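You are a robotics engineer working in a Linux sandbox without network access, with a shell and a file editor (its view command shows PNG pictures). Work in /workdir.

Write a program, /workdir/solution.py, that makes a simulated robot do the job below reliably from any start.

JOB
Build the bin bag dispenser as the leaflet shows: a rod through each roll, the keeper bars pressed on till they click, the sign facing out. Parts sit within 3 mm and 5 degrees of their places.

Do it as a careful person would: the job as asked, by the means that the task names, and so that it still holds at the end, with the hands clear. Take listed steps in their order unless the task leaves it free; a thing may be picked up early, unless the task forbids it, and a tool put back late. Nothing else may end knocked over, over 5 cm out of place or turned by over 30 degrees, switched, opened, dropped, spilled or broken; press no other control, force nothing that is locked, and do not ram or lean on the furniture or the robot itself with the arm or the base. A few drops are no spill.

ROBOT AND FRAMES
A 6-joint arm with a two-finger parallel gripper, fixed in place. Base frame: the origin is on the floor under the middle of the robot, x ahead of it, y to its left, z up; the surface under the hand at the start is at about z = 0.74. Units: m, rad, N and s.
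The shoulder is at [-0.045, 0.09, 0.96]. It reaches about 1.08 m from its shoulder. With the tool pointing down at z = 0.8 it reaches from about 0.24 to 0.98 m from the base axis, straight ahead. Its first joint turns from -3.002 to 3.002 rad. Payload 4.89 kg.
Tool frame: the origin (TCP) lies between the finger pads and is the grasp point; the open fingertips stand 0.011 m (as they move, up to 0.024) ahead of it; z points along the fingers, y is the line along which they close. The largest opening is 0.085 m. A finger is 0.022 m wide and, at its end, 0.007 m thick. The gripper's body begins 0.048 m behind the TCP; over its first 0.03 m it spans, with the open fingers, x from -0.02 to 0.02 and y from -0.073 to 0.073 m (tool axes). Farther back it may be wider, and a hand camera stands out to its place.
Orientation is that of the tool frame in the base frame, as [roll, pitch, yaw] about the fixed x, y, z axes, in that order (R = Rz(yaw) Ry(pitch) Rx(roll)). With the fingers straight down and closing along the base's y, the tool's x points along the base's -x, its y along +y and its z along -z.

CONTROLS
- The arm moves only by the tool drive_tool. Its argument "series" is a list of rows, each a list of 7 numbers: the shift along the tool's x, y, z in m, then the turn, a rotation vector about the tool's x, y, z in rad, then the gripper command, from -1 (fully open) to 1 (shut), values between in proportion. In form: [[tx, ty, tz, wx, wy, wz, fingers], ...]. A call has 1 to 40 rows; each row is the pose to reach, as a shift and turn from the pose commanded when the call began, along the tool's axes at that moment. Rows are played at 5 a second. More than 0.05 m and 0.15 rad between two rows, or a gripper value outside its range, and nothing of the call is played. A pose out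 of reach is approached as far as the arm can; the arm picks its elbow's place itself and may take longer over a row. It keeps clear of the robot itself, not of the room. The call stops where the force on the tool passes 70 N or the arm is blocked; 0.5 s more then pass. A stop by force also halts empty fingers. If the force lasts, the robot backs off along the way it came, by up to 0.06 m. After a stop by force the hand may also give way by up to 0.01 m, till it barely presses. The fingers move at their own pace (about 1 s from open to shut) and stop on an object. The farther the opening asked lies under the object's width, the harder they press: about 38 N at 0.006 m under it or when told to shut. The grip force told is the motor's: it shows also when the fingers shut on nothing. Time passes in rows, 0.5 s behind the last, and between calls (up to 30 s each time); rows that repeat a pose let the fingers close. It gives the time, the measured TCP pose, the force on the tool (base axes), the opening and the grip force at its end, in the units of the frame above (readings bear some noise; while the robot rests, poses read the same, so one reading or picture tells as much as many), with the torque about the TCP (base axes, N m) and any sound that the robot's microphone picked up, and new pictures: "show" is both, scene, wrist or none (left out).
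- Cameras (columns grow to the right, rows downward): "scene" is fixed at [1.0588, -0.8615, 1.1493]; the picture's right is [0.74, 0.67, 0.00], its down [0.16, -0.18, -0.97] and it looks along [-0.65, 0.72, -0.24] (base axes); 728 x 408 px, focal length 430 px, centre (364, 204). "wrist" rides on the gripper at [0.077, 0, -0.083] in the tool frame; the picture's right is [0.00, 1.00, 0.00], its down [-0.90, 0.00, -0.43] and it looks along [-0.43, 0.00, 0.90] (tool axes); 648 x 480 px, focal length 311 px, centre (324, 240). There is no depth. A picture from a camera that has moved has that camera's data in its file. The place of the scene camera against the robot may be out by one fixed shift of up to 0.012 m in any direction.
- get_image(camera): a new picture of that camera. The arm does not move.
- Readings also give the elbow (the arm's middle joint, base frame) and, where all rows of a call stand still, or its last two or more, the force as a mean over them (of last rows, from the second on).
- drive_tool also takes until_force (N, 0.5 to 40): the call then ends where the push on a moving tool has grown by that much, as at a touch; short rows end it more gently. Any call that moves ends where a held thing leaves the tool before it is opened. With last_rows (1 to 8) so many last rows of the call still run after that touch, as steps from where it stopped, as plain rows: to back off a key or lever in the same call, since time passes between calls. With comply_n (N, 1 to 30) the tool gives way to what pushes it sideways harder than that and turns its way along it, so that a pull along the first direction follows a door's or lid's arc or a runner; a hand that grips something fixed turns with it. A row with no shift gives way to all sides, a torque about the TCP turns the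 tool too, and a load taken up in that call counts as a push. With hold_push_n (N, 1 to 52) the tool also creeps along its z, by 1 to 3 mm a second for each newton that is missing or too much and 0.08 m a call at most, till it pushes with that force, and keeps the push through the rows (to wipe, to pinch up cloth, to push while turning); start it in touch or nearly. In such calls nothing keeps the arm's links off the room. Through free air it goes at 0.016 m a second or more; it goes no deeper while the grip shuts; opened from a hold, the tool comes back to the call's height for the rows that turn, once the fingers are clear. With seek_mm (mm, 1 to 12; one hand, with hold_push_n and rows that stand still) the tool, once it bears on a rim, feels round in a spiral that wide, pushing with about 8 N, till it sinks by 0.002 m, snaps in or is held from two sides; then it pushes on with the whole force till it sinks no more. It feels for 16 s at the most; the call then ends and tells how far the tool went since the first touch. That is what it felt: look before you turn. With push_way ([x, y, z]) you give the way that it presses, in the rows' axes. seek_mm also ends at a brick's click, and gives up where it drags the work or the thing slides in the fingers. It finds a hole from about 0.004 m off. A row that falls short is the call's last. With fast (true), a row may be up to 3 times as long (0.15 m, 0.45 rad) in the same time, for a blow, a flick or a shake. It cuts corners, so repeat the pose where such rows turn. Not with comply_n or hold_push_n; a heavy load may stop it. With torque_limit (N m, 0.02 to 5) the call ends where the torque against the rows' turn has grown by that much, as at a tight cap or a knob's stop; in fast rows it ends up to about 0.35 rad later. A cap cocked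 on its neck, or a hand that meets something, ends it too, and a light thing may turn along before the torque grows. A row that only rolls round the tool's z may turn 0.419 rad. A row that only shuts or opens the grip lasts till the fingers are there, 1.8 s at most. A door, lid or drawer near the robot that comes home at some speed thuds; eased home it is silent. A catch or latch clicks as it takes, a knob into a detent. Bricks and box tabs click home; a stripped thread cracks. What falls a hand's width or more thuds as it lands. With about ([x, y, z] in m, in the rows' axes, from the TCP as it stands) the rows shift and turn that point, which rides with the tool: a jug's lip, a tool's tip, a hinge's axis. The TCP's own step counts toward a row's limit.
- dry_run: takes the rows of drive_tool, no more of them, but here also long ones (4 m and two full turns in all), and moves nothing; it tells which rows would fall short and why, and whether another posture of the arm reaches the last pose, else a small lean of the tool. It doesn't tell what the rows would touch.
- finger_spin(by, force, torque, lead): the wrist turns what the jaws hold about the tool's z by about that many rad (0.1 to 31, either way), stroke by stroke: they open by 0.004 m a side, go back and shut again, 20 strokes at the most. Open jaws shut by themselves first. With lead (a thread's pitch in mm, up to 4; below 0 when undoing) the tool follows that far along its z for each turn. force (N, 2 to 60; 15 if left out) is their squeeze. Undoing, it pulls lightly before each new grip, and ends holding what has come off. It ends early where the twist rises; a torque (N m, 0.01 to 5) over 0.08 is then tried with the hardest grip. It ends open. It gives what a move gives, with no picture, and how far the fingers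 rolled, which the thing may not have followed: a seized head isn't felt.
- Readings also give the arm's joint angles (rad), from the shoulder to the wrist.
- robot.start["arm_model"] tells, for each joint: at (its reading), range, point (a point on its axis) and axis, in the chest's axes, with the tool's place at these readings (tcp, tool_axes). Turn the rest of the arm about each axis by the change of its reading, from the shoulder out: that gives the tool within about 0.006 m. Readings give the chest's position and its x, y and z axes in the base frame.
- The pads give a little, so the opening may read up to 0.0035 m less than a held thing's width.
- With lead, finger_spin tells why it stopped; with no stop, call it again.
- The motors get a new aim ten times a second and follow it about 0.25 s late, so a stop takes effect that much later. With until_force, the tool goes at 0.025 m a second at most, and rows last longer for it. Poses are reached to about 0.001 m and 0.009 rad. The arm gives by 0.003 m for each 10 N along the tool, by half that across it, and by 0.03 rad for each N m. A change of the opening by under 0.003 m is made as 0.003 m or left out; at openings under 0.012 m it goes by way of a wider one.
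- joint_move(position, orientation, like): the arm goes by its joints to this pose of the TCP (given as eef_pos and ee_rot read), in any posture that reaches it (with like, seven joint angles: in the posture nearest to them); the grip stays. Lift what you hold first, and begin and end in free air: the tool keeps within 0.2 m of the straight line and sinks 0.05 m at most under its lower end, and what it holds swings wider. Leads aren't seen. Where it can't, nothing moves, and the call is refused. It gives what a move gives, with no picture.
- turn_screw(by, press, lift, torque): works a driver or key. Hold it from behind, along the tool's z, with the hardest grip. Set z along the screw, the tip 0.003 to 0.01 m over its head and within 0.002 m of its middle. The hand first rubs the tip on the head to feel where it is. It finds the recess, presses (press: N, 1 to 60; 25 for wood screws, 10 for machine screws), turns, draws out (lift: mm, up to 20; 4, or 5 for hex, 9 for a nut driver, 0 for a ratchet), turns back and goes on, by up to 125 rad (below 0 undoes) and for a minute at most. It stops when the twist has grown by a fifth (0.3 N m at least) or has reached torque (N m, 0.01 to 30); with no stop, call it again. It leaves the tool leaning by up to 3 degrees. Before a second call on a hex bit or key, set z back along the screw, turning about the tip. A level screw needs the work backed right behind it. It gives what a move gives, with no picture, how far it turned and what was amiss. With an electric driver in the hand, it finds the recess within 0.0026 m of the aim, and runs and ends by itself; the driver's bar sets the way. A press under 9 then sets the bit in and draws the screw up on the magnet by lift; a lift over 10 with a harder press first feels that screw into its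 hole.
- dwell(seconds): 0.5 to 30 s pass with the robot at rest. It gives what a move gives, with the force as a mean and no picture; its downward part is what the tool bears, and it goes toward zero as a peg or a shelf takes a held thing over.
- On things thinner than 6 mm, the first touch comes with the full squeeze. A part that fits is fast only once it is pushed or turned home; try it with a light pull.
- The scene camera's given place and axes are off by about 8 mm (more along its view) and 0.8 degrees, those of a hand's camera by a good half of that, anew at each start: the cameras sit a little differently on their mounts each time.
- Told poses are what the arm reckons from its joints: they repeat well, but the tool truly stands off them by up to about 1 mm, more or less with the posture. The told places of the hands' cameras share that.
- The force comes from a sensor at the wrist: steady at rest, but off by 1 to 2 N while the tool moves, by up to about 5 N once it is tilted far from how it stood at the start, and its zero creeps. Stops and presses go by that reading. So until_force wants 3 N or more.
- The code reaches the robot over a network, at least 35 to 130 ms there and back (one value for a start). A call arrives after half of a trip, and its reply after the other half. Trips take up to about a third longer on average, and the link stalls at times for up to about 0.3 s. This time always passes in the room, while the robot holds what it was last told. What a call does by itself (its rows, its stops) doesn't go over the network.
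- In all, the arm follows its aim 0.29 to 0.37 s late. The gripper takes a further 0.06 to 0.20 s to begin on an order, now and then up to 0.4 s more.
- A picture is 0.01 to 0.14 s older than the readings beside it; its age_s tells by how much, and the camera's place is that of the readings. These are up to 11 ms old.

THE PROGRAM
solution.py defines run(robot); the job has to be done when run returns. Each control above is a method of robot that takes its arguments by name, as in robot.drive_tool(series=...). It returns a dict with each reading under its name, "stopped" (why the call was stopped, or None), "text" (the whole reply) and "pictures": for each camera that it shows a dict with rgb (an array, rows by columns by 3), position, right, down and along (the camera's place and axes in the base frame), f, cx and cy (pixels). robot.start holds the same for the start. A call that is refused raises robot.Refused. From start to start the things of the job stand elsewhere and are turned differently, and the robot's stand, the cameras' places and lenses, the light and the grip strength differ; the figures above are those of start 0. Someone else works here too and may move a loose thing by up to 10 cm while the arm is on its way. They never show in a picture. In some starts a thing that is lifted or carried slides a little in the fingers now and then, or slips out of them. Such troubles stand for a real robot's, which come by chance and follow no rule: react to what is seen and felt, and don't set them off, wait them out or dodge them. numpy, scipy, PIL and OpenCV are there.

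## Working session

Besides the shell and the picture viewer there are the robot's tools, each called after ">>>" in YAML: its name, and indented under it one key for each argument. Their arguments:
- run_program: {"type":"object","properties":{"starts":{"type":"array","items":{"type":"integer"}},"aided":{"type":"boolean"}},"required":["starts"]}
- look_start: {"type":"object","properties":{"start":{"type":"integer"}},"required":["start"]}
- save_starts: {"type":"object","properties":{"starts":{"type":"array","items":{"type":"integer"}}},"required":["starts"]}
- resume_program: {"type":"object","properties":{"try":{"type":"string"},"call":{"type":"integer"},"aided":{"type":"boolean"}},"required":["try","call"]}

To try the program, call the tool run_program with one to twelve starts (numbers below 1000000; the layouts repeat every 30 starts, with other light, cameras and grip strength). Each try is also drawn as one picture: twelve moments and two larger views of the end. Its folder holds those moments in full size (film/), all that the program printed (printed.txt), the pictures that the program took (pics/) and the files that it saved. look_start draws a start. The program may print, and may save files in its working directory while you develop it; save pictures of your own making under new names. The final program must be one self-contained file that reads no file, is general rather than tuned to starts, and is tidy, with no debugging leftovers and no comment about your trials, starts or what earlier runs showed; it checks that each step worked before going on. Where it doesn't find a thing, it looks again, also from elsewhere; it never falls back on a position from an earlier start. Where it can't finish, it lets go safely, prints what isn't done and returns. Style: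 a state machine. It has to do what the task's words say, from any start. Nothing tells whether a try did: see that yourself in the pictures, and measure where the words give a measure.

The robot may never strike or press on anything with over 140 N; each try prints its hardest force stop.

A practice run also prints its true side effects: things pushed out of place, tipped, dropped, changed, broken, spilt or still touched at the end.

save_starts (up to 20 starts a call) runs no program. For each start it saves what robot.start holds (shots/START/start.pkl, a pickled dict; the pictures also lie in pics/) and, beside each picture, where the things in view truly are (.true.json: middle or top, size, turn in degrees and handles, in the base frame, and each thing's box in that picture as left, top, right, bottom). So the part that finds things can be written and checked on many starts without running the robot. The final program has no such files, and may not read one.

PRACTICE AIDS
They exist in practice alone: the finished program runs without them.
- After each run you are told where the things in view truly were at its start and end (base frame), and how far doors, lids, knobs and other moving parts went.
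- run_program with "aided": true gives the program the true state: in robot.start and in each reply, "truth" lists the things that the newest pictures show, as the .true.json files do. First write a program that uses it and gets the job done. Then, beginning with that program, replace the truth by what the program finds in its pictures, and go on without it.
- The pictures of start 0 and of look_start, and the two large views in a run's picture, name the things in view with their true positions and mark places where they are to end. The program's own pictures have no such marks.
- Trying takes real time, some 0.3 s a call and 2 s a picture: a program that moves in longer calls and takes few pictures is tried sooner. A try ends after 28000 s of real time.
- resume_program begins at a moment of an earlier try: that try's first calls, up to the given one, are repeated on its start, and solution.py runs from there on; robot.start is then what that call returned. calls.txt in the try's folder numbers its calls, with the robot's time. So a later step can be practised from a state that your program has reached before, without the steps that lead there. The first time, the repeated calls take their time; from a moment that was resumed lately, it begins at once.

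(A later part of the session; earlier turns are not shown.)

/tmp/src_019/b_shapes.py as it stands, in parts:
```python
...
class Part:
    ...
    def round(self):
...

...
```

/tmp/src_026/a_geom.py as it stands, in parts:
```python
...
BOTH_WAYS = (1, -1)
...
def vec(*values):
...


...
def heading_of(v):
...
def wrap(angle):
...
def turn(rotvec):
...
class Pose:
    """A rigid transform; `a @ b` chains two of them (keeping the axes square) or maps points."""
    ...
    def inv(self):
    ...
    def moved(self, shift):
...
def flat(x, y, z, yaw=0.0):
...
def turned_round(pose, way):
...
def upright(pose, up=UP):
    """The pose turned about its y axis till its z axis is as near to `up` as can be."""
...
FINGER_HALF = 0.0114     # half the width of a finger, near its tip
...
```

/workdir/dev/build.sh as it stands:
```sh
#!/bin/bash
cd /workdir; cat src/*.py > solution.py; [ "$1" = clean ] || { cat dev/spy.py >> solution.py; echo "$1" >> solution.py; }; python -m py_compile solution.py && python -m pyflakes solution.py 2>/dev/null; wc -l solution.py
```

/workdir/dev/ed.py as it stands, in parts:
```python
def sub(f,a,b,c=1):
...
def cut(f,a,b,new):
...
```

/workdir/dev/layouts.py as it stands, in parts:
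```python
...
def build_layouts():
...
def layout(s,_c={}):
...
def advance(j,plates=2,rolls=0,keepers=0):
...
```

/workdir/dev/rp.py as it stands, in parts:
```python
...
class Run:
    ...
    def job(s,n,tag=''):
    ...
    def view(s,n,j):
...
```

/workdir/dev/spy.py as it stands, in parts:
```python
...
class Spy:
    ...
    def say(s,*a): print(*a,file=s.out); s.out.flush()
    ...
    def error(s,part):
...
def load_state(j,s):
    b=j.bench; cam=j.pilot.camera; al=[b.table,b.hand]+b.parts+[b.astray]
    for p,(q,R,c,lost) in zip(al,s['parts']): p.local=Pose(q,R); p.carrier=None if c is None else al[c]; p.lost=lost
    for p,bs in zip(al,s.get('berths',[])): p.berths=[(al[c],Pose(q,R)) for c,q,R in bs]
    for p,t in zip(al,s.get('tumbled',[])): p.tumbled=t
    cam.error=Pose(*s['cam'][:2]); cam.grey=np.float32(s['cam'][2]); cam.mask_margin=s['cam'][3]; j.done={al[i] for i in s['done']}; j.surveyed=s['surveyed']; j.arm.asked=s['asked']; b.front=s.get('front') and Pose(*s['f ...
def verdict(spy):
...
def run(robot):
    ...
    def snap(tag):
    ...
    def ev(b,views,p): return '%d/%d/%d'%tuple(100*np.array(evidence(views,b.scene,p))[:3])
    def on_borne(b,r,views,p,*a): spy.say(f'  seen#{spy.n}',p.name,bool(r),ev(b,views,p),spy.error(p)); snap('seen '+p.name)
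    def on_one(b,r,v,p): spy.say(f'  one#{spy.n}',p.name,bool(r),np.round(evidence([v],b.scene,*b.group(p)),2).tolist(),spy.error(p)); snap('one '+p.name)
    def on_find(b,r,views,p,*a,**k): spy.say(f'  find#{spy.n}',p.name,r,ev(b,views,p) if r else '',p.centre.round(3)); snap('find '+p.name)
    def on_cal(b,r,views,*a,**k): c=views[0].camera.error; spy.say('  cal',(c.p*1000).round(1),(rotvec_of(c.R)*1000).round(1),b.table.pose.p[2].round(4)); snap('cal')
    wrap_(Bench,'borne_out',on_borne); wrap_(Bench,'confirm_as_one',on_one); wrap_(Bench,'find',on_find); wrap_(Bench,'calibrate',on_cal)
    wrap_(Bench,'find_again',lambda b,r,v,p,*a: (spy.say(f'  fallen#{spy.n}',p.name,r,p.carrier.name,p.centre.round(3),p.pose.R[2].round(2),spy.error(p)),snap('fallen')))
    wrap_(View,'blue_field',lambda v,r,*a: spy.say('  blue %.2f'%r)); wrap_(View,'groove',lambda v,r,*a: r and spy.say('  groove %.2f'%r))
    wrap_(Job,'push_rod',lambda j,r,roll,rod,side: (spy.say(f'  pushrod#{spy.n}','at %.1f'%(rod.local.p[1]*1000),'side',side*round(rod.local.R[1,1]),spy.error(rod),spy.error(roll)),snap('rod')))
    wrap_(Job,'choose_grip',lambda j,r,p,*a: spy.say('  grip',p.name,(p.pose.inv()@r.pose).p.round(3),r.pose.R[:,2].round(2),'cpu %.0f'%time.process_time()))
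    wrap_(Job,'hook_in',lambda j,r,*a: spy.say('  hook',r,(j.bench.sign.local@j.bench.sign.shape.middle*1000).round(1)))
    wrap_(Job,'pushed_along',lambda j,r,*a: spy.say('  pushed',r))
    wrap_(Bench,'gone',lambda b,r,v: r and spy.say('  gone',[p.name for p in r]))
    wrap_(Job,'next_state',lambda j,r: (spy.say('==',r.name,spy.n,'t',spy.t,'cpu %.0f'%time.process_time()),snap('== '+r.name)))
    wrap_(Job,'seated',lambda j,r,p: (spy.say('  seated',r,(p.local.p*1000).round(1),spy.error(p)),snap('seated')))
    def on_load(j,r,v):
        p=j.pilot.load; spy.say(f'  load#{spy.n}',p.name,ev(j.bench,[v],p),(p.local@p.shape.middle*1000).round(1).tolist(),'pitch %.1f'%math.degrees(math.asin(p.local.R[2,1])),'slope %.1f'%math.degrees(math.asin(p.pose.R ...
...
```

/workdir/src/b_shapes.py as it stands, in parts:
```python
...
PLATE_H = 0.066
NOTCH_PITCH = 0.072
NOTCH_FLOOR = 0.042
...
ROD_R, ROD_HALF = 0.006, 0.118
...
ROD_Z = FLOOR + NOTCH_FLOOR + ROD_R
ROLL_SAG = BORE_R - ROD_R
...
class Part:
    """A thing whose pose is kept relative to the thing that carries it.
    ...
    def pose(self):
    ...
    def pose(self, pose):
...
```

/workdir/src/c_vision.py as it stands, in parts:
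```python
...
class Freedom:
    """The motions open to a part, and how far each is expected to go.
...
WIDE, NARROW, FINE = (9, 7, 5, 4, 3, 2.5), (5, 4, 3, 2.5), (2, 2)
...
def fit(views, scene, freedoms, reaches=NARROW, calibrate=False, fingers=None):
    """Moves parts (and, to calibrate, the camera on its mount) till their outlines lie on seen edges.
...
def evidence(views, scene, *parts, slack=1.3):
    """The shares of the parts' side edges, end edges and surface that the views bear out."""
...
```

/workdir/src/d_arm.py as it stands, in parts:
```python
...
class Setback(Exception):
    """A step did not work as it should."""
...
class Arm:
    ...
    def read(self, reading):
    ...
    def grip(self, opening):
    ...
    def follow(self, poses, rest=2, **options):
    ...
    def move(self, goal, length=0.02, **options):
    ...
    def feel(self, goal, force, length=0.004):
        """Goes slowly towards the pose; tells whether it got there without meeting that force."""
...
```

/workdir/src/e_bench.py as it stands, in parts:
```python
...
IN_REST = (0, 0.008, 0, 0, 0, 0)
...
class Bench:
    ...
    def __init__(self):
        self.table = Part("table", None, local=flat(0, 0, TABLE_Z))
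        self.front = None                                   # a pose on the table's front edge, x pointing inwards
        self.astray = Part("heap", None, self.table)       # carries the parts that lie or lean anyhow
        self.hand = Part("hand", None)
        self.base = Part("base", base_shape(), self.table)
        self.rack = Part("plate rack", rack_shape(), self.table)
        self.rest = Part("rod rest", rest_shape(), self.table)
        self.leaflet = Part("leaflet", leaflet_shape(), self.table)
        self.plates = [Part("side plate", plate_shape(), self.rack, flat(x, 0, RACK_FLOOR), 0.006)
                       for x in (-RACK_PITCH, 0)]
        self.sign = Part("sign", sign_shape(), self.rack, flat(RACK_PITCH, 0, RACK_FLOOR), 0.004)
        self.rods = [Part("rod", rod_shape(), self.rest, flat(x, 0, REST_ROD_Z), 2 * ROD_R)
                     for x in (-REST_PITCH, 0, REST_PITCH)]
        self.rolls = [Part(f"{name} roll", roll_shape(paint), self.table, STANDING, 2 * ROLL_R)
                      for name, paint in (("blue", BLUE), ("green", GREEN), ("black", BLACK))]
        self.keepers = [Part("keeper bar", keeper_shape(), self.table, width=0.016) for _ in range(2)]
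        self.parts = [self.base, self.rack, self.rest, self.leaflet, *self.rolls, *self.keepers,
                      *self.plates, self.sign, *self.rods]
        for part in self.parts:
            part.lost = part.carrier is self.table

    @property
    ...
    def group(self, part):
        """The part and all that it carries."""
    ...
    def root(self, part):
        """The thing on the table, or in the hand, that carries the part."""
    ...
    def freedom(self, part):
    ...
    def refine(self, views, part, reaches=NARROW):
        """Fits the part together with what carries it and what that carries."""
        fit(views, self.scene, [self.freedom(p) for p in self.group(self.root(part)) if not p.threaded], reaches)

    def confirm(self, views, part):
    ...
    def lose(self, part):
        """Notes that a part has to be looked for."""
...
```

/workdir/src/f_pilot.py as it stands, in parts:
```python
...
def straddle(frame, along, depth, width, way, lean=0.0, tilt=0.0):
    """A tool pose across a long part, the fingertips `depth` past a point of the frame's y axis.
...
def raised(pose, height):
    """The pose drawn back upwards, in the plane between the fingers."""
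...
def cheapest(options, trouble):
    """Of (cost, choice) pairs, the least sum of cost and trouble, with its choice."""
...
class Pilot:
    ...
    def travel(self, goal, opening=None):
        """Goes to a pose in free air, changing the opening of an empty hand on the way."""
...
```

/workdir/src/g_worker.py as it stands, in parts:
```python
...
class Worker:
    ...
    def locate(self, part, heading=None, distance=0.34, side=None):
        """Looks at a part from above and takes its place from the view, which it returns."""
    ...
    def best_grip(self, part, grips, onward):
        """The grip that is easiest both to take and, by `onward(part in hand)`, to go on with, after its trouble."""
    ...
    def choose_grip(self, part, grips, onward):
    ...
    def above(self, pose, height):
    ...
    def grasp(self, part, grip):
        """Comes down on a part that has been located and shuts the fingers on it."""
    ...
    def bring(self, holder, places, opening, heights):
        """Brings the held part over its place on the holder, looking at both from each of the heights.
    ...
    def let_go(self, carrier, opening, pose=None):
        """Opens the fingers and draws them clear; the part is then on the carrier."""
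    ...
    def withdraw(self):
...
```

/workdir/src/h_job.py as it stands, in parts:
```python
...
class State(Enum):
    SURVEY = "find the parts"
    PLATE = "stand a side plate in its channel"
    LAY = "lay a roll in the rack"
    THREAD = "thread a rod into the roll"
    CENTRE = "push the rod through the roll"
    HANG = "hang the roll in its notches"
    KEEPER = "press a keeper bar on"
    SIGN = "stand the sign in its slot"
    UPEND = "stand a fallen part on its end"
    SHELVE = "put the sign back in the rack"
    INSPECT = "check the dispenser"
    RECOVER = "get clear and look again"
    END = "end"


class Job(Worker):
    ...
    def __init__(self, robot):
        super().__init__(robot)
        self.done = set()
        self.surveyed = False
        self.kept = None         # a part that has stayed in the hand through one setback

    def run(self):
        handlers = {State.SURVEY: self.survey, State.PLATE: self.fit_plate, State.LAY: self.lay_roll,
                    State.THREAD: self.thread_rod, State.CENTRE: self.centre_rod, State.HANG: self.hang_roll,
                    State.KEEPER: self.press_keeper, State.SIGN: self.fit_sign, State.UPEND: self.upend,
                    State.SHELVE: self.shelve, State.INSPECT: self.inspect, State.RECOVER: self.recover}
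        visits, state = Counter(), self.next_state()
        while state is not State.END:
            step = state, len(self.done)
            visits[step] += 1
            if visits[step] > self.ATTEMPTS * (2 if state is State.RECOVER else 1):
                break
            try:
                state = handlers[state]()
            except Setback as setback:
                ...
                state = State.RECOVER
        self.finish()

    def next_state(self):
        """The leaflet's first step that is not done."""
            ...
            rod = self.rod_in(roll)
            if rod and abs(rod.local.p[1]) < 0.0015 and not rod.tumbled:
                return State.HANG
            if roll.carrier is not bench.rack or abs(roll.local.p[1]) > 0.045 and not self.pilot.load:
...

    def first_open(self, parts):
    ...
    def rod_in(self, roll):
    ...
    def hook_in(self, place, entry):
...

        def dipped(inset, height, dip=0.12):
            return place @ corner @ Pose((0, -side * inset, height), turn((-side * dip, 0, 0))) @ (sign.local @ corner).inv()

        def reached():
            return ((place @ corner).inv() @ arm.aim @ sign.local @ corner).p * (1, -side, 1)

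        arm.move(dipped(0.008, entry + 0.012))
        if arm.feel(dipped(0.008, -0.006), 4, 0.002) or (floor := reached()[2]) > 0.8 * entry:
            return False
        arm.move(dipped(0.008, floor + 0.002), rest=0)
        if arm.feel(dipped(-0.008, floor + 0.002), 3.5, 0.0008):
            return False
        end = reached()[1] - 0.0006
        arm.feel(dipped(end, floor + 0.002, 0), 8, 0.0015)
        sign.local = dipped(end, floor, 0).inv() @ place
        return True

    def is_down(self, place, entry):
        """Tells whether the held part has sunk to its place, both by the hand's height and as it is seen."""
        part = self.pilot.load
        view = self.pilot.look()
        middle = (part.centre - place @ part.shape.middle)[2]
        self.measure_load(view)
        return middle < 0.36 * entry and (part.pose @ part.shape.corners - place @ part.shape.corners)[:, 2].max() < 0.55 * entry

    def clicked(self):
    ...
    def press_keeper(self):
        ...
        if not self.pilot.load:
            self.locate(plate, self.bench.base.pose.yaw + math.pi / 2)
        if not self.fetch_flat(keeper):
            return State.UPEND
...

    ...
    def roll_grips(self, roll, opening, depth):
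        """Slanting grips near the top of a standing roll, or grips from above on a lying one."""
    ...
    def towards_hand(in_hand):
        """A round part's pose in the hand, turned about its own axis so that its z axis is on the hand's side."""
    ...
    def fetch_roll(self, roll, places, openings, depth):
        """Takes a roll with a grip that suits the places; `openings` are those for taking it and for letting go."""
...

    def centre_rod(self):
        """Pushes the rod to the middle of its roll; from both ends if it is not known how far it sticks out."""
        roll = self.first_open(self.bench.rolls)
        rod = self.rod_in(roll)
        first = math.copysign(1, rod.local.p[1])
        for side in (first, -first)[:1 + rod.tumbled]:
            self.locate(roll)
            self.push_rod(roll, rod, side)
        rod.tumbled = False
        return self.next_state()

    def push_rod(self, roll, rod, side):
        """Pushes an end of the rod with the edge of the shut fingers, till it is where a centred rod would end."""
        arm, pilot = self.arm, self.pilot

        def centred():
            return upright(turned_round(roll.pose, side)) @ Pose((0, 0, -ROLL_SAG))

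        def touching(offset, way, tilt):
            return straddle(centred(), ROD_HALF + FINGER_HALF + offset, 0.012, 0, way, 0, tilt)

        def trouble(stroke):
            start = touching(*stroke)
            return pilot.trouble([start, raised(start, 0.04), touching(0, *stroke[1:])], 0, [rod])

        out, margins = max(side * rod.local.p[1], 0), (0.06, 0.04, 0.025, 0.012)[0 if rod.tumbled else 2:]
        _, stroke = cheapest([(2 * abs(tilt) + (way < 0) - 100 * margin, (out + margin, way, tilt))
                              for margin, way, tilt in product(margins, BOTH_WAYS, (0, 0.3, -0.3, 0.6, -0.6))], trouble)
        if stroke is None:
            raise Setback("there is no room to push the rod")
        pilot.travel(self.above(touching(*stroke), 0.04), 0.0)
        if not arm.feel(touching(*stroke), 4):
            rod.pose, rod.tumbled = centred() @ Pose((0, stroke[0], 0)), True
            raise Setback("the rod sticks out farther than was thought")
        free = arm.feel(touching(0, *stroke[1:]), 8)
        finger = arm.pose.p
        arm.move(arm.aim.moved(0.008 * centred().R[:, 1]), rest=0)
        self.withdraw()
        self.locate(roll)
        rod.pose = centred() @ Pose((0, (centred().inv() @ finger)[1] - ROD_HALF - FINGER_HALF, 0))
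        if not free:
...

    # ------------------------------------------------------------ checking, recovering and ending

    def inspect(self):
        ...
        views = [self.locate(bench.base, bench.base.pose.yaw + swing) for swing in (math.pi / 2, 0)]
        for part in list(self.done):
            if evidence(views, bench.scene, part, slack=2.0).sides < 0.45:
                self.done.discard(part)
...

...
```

View /workdir/v/a.png

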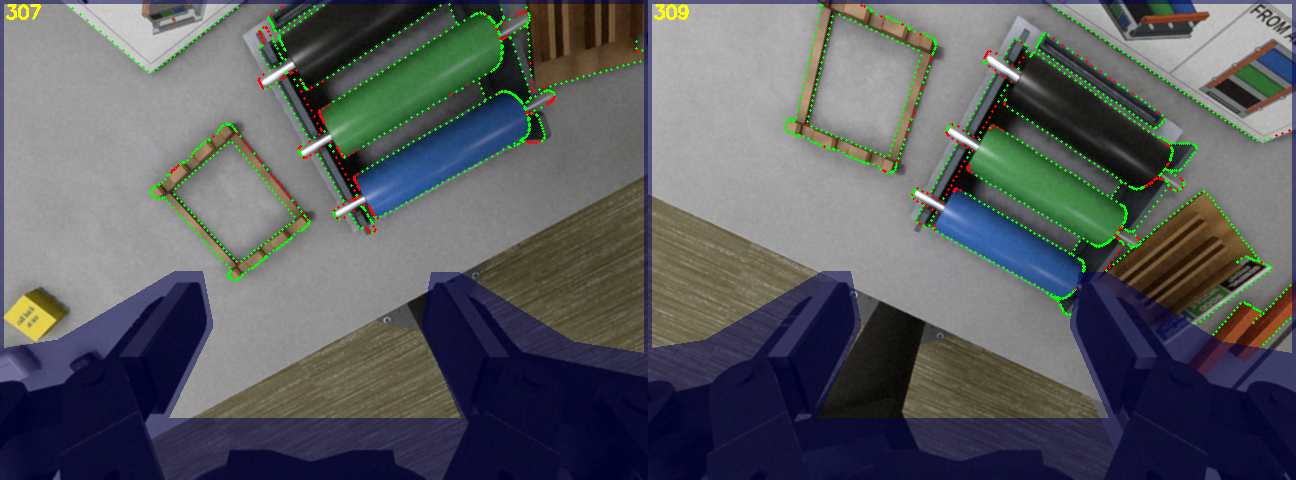

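```bash
cd /workdir; cat > /tmp/t4.py <<'EOF'
exec(open('dev/rp.py').read())
E=[];ER=[]
for r in sys.argv[1:]:
    R=Run(r); ms=[m for m in R.models if m[1]=='== INSPECT']
    if not ms: continue
    n0=ms[-1][0]; ns=[n for n in range(n0,len(R.rec)) if R.rec[n][0]=='get_image' and n>n0]
    out=[]
    j=R.job(ns[-1],'seen'); b=j.bench; V=[R.view(n,j) for n in ns]; T=R.rec[ns[-1]][2]['truth']+R.rec[ns[0]][2]['truth']
    b.refine(V,b.base)
    for rod in b.rods:
        twin=Part('rod',rod.shape,b.base,flat(0,round((b.base.pose.inv()@rod.centre)[1]/.072)*.072,ROD_Z,math.pi/2),0.012); sc=[p for p in b.scene if p is not rod]+[twin]
        fit(V,sc,[Freedom(twin,IN_REST)],NARROW)
        t=min((t for t in T if t['name']=='rod'),key=lambda t:np.linalg.norm(twin.centre-t['centre']))
        e=(b.base.pose.inv()@np.array(t['centre']))[0]*1000
        roll=rod.carrier; t=min((t for t in T if 'roll' in t['name']),key=lambda t:np.linalg.norm(roll.centre-t['centre'])); er=(b.base.pose.inv()@np.array(t['centre']))[0]*1000
        out.append('%.1f/%.1f e%.2f [%.1f/%.1f]'%(twin.local.p[0]*1000,e,evidence(V,sc,twin).ends,roll.local.p[0]*1000,er)); E.append(twin.local.p[0]*1000-e); ER.append(roll.local.p[0]*1000-er)
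    print(r,len(V),' | '.join(out))
print(np.std(E),np.abs(E).max(),np.std(ER),np.abs(ER).max())
EOF
python /tmp/t4.py 26_1 26_2 26_3 26_4 26_5 26_10 27_0 27_6 27_12 27_26 27_29 25_13 25_15 25_18
```

```text
26_1 2 0.9/0.8 e0.80 [0.2/0.1] | 0.6/0.8 e0.67 [-0.8/-0.6] | -0.4/0.1 e0.46 [-3.7/-0.7]
26_2 2 -1.4/-1.3 e0.60 [-0.8/-1.3] | -0.2/-1.5 e0.42 [-0.8/-2.1] | -1.5/-1.6 e0.58 [-0.5/-0.8]
26_3 2 -2.5/0.4 e0.50 [3.6/-0.2] | -1.4/-0.8 e0.75 [-1.0/-0.5] | -2.1/-0.1 e0.68 [-0.7/-0.1]
26_4 2 -0.8/-0.5 e0.75 [-0.0/-0.4] | -0.9/-0.8 e0.42 [0.3/0.6] | -1.4/-0.7 e0.82 [-0.7/-0.6]
26_5 2 0.4/0.7 e0.58 [0.0/-0.7] | 0.7/-0.3 e0.77 [-0.3/-1.0] | 0.2/0.1 e0.75 [-0.6/-1.3]
26_10 2 -2.1/0.1 e0.30 [-1.5/-0.6] | -2.0/0.9 e0.36 [0.3/0.9] | -0.2/-0.9 e0.52 [-0.7/-0.9]
27_0 2 -2.3/1.3 e0.58 [0.6/0.5] | -0.2/0.5 e0.12 [-0.4/-0.1] | -2.3/1.3 e0.86 [3.7/0.6]
27_6 2 -1.3/-1.7 e0.65 [-0.9/-1.0] | -1.3/-2.1 e0.38 [-0.9/-0.7] | -0.8/-0.5 e0.67 [0.6/0.2]
27_12 2 -1.2/-0.8 e0.74 [-0.8/-0.8] | -2.8/-0.7 e0.55 [-0.2/0.0] | 1.1/1.2 e0.67 [0.6/0.5]
27_26 2 -0.7/0.2 e0.62 [4.0/-0.4] | -0.2/1.1 e0.67 [0.1/0.5] | -1.0/-0.6 e0.67 [-1.1/-0.6]
27_29 2 1.0/-0.9 e0.62 [1.2/-0.9] | 0.2/-1.5 e0.71 [-0.7/-2.7] | 1.1/-0.5 e0.54 [1.1/-1.3]
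25_13 2 1.1/1.5 e0.75 [1.3/0.8] | 1.0/0.2 e0.80 [1.7/1.6] | 2.2/1.4 e0.84 [3.6/1.4]Traceback (most recent call last):
  File "/tmp/t4.py", line 4, in <module>
    R=Run(r); ms=[m for m in R.models if m[1]=='== INSPECT']
  File "<string>", line 21, in __init__
  File "<string>", line 6, in rundir
IndexError: list index out of range
```

```bash
cd /workdir; cat > /tmp/e1.py <<'EOF'
exec(open('dev/ed.py').read())
sub('e','''        for part in self.parts:
            part.lost = part.carrier is self.table
''','''        self.done = set()                                   # the parts that are in their places
        for part in self.parts:
            part.lost = part.carrier is self.table
''')
sub('e','''        """Fits the part together with what carries it and what that carries."""
        fit(views, self.scene, [self.freedom(p) for p in self.group(self.root(part)) if not p.threaded], reaches)
''','''        """Fits the part together with what carries it and the loose parts on that."""
        loose = [p for p in self.group(self.root(part)) if not p.threaded and p not in self.done]
        fit(views, self.scene, [self.freedom(p) for p in loose], reaches)
''')
sub('h','        self.done = set()\n','        self.done = self.bench.done\n')
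sub('dev/spy.py',"j.done={al[i] for i in s['done']};","j.done.clear(); j.done.update(al[i] for i in s['done']);")
sub('h','''            self.locate(plate, self.bench.base.pose.yaw + math.pi / 2)
''','''            self.locate(self.bench.base)
''')
sub('h','''    KEEPER = "press''','''    TRIM = "centre the hung roll and its rod"
    KEEPER = "press''')
sub('h','''                    State.KEEPER: self.press_keeper, State.SIGN: self.fit_sign, State.UPEND: self.upend,
                    State.SHELVE: self.shelve, State.INSPECT: self.inspect, State.RECOVER: self.recover}''',
'''                    State.TRIM: self.trim_roll, State.KEEPER: self.press_keeper, State.SIGN: self.fit_sign,
                    State.UPEND: self.upend, State.SHELVE: self.shelve, State.INSPECT: self.inspect,
                    State.RECOVER: self.recover}''')
sub('h','''            if rod and abs(rod.local.p[1]) < 0.0015 and not rod.tumbled:
''','''            if rod and roll.carrier is bench.base:
                return State.TRIM
            if rod and abs(rod.local.p[1]) < 0.002 and not rod.tumbled:
''')
cut('h','    def centre_rod(self):','    # ------------------------------------------------------------ checking','''    def centre_rod(self):
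        """Pushes the rod to the middle of its roll; from both ends if it is not known how far it sticks out."""
        roll = self.first_open(self.bench.rolls)
        rod = self.rod_in(roll)
        first = math.copysign(1, rod.local.p[1])
        self.locate(roll)
        for side in (first, -first)[:1 + rod.tumbled]:
            if not self.push_rod(rod, upright(turned_round(roll.pose, side)) @ Pose((0, 0, -ROLL_SAG))):
                raise Setback("there is no room to push the rod")
            pushed = rod.pose
            self.locate(roll)
            rod.pose = pushed
        rod.tumbled = False
        return self.next_state()

    def push_rod(self, rod, centred):
        """Pushes a rod, with the edge of the shut fingers, till its end towards +y is no farther out than at this pose.

        Tells whether there was room for that.
        """
        arm, pilot = self.arm, self.pilot

        def touching(offset, way, tilt):
            return straddle(centred, ROD_HALF + FINGER_HALF + offset, 0.012, 0, way, 0, tilt)

        def trouble(stroke):
            start = touching(*stroke)
            return pilot.trouble([start, raised(start, 0.04), touching(0, *stroke[1:])], 0, [rod])

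        out = max((centred.inv() @ rod.centre)[1], 0)
        margins = (0.06, 0.04, 0.025, 0.012) if rod.tumbled else (0.025, 0.012) if out > 0.005 else (0.012, 0.007)
        _, stroke = cheapest([(2 * abs(tilt) + (way < 0) - 100 * margin, (out + margin, way, tilt))
                              for margin, way, tilt in product(margins, BOTH_WAYS, (0, 0.3, -0.3, 0.6, -0.6))], trouble)
        if stroke is None:
            return False
        pilot.travel(self.above(touching(*stroke), 0.04), 0.0)
        if not arm.feel(touching(*stroke), 4):
            rod.pose, rod.tumbled = centred @ Pose((0, stroke[0], 0)), True
            raise Setback("the rod sticks out farther than was thought")
        free = arm.feel(touching(0, *stroke[1:]), 8)
        rod.pose = centred @ Pose((0, (centred.inv() @ arm.pose.p)[1] - ROD_HALF - FINGER_HALF, 0))
        arm.move(arm.aim.moved(0.008 * centred.R[:, 1]), rest=0)
        self.withdraw()
        if not free:
            raise Setback("the rod does not slide")
        return True

    def hung(self, roll):
        """The pose of a roll that hangs in its place."""
        return self.bench.base.pose @ flat(0, NOTCH_PITCH * (1 - self.bench.rolls.index(roll)), ROD_Z - ROLL_SAG, math.pi / 2)

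    def hang_roll(self):
        bench, arm, roll = self.bench, self.arm, self.first_open(self.bench.rolls)
        rod = self.rod_in(roll)

        def places():
            return [(0, turned_round(self.hung(roll), way)) for way in BOTH_WAYS]

        if not self.pilot.load:
            self.locate(roll)
            self.fetch_roll(roll, places, (0.062, 0.058), 0.009)
        roll.local, rod.pose = self.towards_hand(roll.local), rod.pose
        clear = PLATE_H - NOTCH_FLOOR + 2 * ROLL_SAG
        goal = self.bring(bench.base, places, 0.058, (clear + 0.1, clear + 0.04))
        arm.move(raised(goal, clear + 0.005))
        if not arm.feel(raised(goal, ROLL_SAG + 0.001), 5):
            raise Setback("the rod does not go into its notches")
        if arm.feel(raised(goal, -0.008), 4, 0.002):
            bench.lose(rod)
            raise Setback(f"there is no rod in the {roll.name}")
        place = goal @ roll.local
        self.let_go(bench.base, 0.058, place)
        rod.pose = place @ Pose((0, 0, ROLL_SAG))
        return self.next_state()

    def trim_roll(self):
        """Evens the ends of a hung rod, and slides its roll along it if that is not in the middle then."""
        bench, roll = self.bench, self.first_open(self.bench.rolls)
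        rod = self.rod_in(roll)
        if rod not in self.done:
            self.locate(bench.base)
            for side in BOTH_WAYS:
                self.push_rod(rod, turned_round(self.hung(roll), side) @ Pose((0, 0.0004, ROLL_SAG)))
            self.done.add(rod)
        facing = bench.base.pose.yaw + math.pi / 2
        self.locate(roll, facing if abs(wrap(facing - heading_of(roll.centre))) < 2 else facing + math.pi)
        if abs(roll.local.p[0]) < 0.0016:
            self.done.add(roll)
        else:
            shift = -roll.local.p[0] * bench.base.pose.R[:, 0]
            self.grasp(roll, self.choose_grip(roll, self.roll_grips(roll, 0.06, 0.006), lambda in_hand: 0))
            lifted = raised(self.arm.aim, ROLL_SAG)
            self.arm.follow([lifted, lifted.moved(shift), lifted.moved(shift), self.arm.aim.moved(shift)])
            self.arm.grip(0.058)
            self.withdraw()
            roll.pose = roll.pose.moved(shift)
        rod.pose = self.hung(roll) @ Pose((0, 0, ROLL_SAG))
        return self.next_state()

''')
sub('h','''        for part in list(self.done):
            if evidence''','''        for part in self.done - set(bench.rods):
            if evidence''')
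sub('dev/spy.py',"""lambda j,r,roll,rod,side: (spy.say(f'  pushrod#{spy.n}','at %.1f'%(rod.local.p[1]*1000),'side',side*round(rod.local.R[1,1]),spy.error(rod),spy.error(roll)),snap('rod')))""","""lambda j,r,rod,c: (spy.say(f'  pushrod#{spy.n}',r,'at %.1f'%(rod.local.p[1]*1000)),snap('rod')))""")
EOF
python /tmp/e1.py; dev/build.sh; cat > /tmp/t.py <<'EOF'
exec(open('dev/layouts.py').read())
build_layouts()
for s in layout(None):
  out=[]
  for k in (0,1,2):
    j=advance(layout(s),2,k+1); b=j.bench; roll=b.rolls[k]; rod=b.rods[k]
    for side in BOTH_WAYS:
        c=turned_round(j.hung(roll),side)@Pose((0,0,ROLL_SAG))
        def touching(offset, way, tilt): return straddle(c, ROD_HALF + FINGER_HALF + offset, 0.012, 0, way, 0, tilt)
        cost,st=cheapest([(2 * abs(tilt) + (way < 0) - 100 * margin+1.2, (margin, way, tilt)) for margin, way, tilt in product((0.012,0.007), BOTH_WAYS, (0, 0.3, -0.3, 0.6, -0.6))],lambda st:j.pilot.trouble([touching(*st),raised(touching(*st),0.04),touching(0,*st[1:])],0,[rod]))
        out.append('%.1f'%cost)
    out.append('g%.1f'%j.best_grip(roll,j.roll_grips(roll,0.06,0.006),lambda p:0)[0])
  print(s,*out)
EOF
python /tmp/t.py
```

```text
2512 solution.py
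29 27 [0.352 0.352 0.74 ] 0.498 45.0 0.5s
27 27 [0.247 0.247 0.74 ] 0.35 45.0 0.4s
26 27 [0.386 0.386 0.74 ] 0.546 45.0 0.5s
24 27 [0.318 0.318 0.74 ] 0.45 45.0 0.4s
0 0.0 0.0 g0.0 0.0 0.0 g0.0 0.0 0.0 g0.0
1 0.0 0.0 g0.0 0.0 0.0 g0.0 0.0 0.0 g0.0
2 0.0 0.0 g0.0 0.0 0.0 g0.0 0.0 0.0 g0.0
3 0.0 0.0 g0.0 0.0 0.0 g0.0 0.0 0.0 g0.0
4 0.0 0.0 g0.0 0.0 0.0 g0.0 0.0 0.0 g0.0
5 0.0 0.0 g0.0 0.0 0.0 g0.0 0.0 0.0 g0.0
6 0.0 0.0 g0.0 0.0 0.0 g0.0 0.0 0.0 g0.0
7 0.0 0.0 g0.0 0.0 0.0 g0.0 0.0 0.0 g0.0
8 0.0 0.0 g0.0 0.0 0.0 g0.0 0.0 0.0 g0.0
9 0.0 0.0 g0.0 0.0 0.0 g0.0 0.0 0.0 g0.0
10 0.0 0.0 g0.0 0.0 0.0 g0.0 0.0 0.0 g0.0
11 0.0 0.0 g0.0 0.0 0.0 g0.0 0.0 0.0 g0.0
12 0.0 0.0 g0.0 0.0 0.0 g0.0 0.0 0.0 g0.0
13 1.0 0.0 g0.0 0.6 0.0 g0.0 0.0 0.0 g0.0
14 0.6 0.0 g0.0 0.0 0.0 g0.0 0.0 0.0 g0.0
15 0.0 0.0 g0.0 0.0 0.0 g0.0 0.0 0.0 g0.0
16 0.0 0.0 g0.0 0.0 0.0 g0.0 0.0 0.0 g0.0
17 0.0 0.0 g0.0 0.0 0.0 g0.0 0.0 0.0 g0.0
18 0.0 0.0 g0.0 0.0 0.0 g0.0 0.0 0.0 g0.0
19 0.0 0.0 g0.0 0.0 0.0 g0.0 0.0 0.0 g0.0
20 0.0 0.0 g0.0 0.0 0.0 g0.0 0.0 0.0 g0.0
21 0.0 0.0 g0.0 0.0 0.0 g0.0 0.0 0.0 g0.0
24 0.5 0.0 g0.0 0.0 0.0 g0.0 0.0 0.0 g0.0
26 0.0 0.0 g0.0 0.0 0.0 g0.0 0.0 0.0 g0.0
27 0.0 0.0 g0.0 0.0 0.0 g0.0 0.0 0.0 g0.0
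29 0.0 0.0 g0.0 0.0 0.0 g0.0 0.0 0.0 g0.0
```

```bash
cd /workdir; cat > /tmp/e1.py <<'EOF'
exec(open('dev/ed.py').read())
cut('h','''        def dipped(inset, height, dip=0.12):''','''    def is_down(''','''        def dipped(inset, height, dip=0.12):
            return place @ corner @ Pose((across, -side * inset, height), turn((-side * dip, 0, 0))) @ (sign.local @ corner).inv()

        def reached():
            return ((place @ corner).inv() @ arm.aim @ sign.local @ corner).p * (1, -side, 1)

        rim = entry
        for across in vec(0, 1, -1, 2, -2, 0) * 0.0008:
            arm.move(dipped(0.008, entry + 0.012), 0.01)
            if arm.feel(dipped(0.008, -0.006), 4, 0.002):
                return False
            if (floor := reached()[2]) < rim - 0.005:
                break
            rim = max(rim, floor)
        else:
            return False
        arm.move(dipped(0.008, floor + 0.002), rest=0)
        if arm.feel(dipped(-0.008, floor + 0.002), 3.5, 0.0008):
            return False
        end = reached()[1] - 0.0006
        arm.feel(dipped(end, floor + 0.002, 0), 8, 0.0015)
        sign.local = dipped(end, floor, 0).inv() @ place
        return True

''')
sub('h','''        rod.pose = place @ Pose((0, 0, ROLL_SAG))
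''','''        rod.pose = place @ Pose((0, 0, ROLL_SAG))
        self.done.discard(rod)
''')
EOF
python /tmp/e1.py; dev/build.sh; dev/lg 27_29 300 400 | grep -v "seen#\|one#" | cut -c1-150 | head -50; dev/lg 27_0 | grep -B4 -A3 '!!' | cut -c1-150;  dev/lg 26_1 | grep -B16 -A1 '!!' | cut -c1-150
```

```text
2520 solution.py
    .308 t=941.4 8r 7 [0.8344, 0.1809, 0.7705] F[-0.4, 0.0, 0.0] o=0.0316
  load#312 keeper bar 100/58/70 [-36.8, -0.3, 22.8] pitch 0.2 slope -0.5 err [-1.8, 1.2, -1.3] tilt 0
    .313 t=950.4 29r  [0.8344, 0.1806, 0.9344] F[-0.5, 0.2, 0.2] o=0.0 STOP stopped in row 4: the held thing left the tool; the commande
!! the part has slipped out of the fingers
  find#322 keeper bar True 100/100/74 [0.826 0.17  0.749]
  fallen#322 keeper bar True table [0.826 0.17  0.749] [0. 0. 1.] err [-2.3, 0.6, 1.3] tilt 0
== KEEPER 322 t 973.6 cpu 273
  groove -0.16
  groove -0.04
  groove -0.01
  groove -0.10
    .332 t=1022.1 8r 7 [0.8465, 0.1991, 0.7704] F[-0.8, 0.3, 0.4] o=0.0324
  load#336 keeper bar 100/100/69 [-36.7, -0.3, 20.7] pitch -1.4 slope 1.4 err [-1.8, 1.0, 0.8] tilt 0
  load#338 keeper bar 97/50/91 [-36.5, -0.4, 21.8] pitch -0.4 slope -1.0 err [1.3, 1.3, 0.1] tilt 1
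  load#340 keeper bar 100/93/93 [-36.9, -0.4, 23.6] pitch 1.0 slope -1.2 err [1.7, 0.8, -1.7] tilt 0
    .342 t=1047.8 13r 30 [0.5535, 0.3321, 0.8364] F[-1.0, 0.6, 1.1] o=0.016 heard:snap TOUCH 12
== KEEPER 345 t 1053.4 cpu 282
    .353 t=1071.3 8r 7 [0.751, 0.1996, 0.7805] F[-1.0, 0.6, 1.7] o=0.0324 TOUCH 8
!! the fingers met something on the way down to the keeper bar
== KEEPER 355 t 1074.7 cpu 285
  gone ['keeper bar']
!! no longer in its place: keeper bar
  find#365 keeper bar True 96/96/65 [0.704 0.172 0.749]
  fallen#365 keeper bar True table [0.704 0.172 0.749] [0. 0. 1.] err [-1.7, 1.0, 1.3] tilt 0
== KEEPER 365 t 1102.3 cpu 294
    .373 t=1134.4 8r 7 [0.6799, 0.1461, 0.7702] F[-0.7, 0.3, 0.6] o=0.0316
  load#377 keeper bar 100/100/94 [-36.0, -0.1, 21.5] pitch 1.0 slope -0.8 err [-1.6, 0.5, -0.1] tilt 0
  load#379 keeper bar 100/100/93 [-36.2, -0.0, 21.4] pitch 1.2 slope -0.4 err [-1.4, -0.6, 0.4] tilt 1
  load#381 keeper bar 100/100/93 [-36.2, -0.0, 21.3] pitch 1.2 slope -0.1 err [-1.6, -1.2, 0.3] tilt 1
    .383 t=1156.1 13r 30 [0.4361, 0.4813, 0.8365] F[-0.8, 0.5, 1.1] o=0.016 heard:snap TOUCH 13
== SIGN 386 t 1161.2 cpu 301
  blue 0.26
    .392 t=1176.3 8r 7 [0.7233, 0.2612, 0.7943] F[-1.2, 0.1, 0.6] o=0.0196
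  load#396 sign 100/33/94 [0.2, -0.2, 29.3] pitch 0.1 slope -0.1 err [1.9, -0.8, 1.3] tilt 2
  load#398 sign 85/62/95 [0.2, 0.0, 29.3] pitch 0.1 slope 0.0 err [0.0, -2.5, 1.6] tilt 0
  load#400 sign 100/62/90 [0.2, 0.1, 29.3] pitch 0.1 slope 0.0 err [-0.2, -1.7, 1.2] tilt 0
  seen#48 side plate True 98/100/86 err [1.2, 1.2, 0.9] tilt 0
  one#50 plate rack True [0.91, 0.9, 0.96] err [1.1, 1.2, 0.9] tilt 0
    .52 t=100.0 8r 7 [0.5086, 0.2323, 0.8147] F[-0.7, 0.7, 0.8] o=0.0224
    .54 t=103.2 3r  [0.5082, 0.2324, 0.8453] F[-0.7, 0.9, -0.5] o=0.0 STOP stopped in row 3: the held thing left the tool; the commande
!! the part has slipped out of the fingers
  fallen#65 side plate True plate rack [0.534 0.254 0.78 ] [-0. -0.  1.] err [1.2, 0.6, 0.9] tilt 0
== PLATE 65 t 129.6 cpu 96
  seen#67 plate rack True 100/97/92 err [1.1, 1.5, 0.9] tilt 0
--
== THREAD 260 t 734.9 cpu 208
  seen#262 rod rest True 70/85/81 err [0.8, 0.6, 0.9] tilt 0
  one#264 rod rest True [0.44, 0.86, 0.93] err [0.9, 0.2, 0.9] tilt 0
    .266 t=749.0 8r 7 [0.2391, 0.5232, 0.7788] F[0.5, -0.4, -0.2] o=0.0216
!! the rod sits askew in the fingers
== THREAD 273 t 767.9 cpu 218
  seen#275 plate rack True 89/96/85 err [1.3, 0.6, 0.9] tilt 0
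  seen#275 black roll True 100/100/86 err [-1.7, -0.6, 0.7] tilt 90
  load#72 side plate 88/93/97 [-37.6, 0.2, 30.7] pitch -7.2 slope -0.3 err [-0.4, -0.4, 0.7] tilt 0
  one#72 base True [1.0, 0.55, 0.99] err [-0.4, 2.2, 0.7] tilt 0
    .74 t=143.9 14r 14 [0.4976, 0.5936, 0.8322] F[-0.9, -0.2, 3.7] o=0.006 TOUCH 6
  load#75 side plate 80/80/98 [-37.7, 0.2, 30.8] pitch -7.3 slope -0.0 err [-0.7, 0.6, 0.1] tilt 0
  load#78 side plate 84/90/96 [-36.8, 0.5, 30.4] pitch -6.3 slope -0.7 err [-1.6, -0.5, 0.4] tilt 0
  one#78 base True [1.0, 0.63, 0.99] err [-0.8, 1.6, 0.7] tilt 0
    .80 t=151.6 14r 14 [0.4931, 0.5947, 0.8212] F[-2.1, -2.2, 0.4] o=0.006 TOUCH 10
  load#81 side plate 89/93/98 [-37.5, 1.1, 28.4] pitch -9.7 slope 3.7 err [-1.5, -0.1, -0.1] tilt 4
  load#84 side plate 55/75/96 [-37.9, 1.4, 28.4] pitch -10.2 slope 0.7 err [-1.6, -0.4, 0.0] tilt 1
  one#84 base True [1.0, 0.94, 0.99] err [-0.1, -0.2, 0.7] tilt 0
    .86 t=162.2 14r 14 [0.4948, 0.5945, 0.8202] F[-3.1, -1.3, 0.1] o=0.006 TOUCH 10
  load#87 side plate 58/74/96 [-38.1, 1.8, 25.9] pitch -13.6 slope 3.6 err [-2.6, -0.2, -0.5] tilt 4
  load#90 side plate 46/70/95 [-38.2, 1.7, 25.9] pitch -13.7 slope -0.2 err [-1.9, -0.3, 0.2] tilt 0
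  one#90 base True [1.0, 0.9, 0.99] err [-0.4, -0.3, 0.7] tilt 0
    .92 t=174.5 14r 14 [0.497, 0.596, 0.8242] F[-0.1, 0.3, -1.3] o=0.006 TOUCH 9
  load#93 side plate 50/92/94 [-37.8, 1.5, 28.0] pitch -9.7 slope -4.2 err [-2.1, 0.5, 0.3] tilt 4
!! the side plate does not go home
== PLATE 97 t 179.8 cpu 63
```

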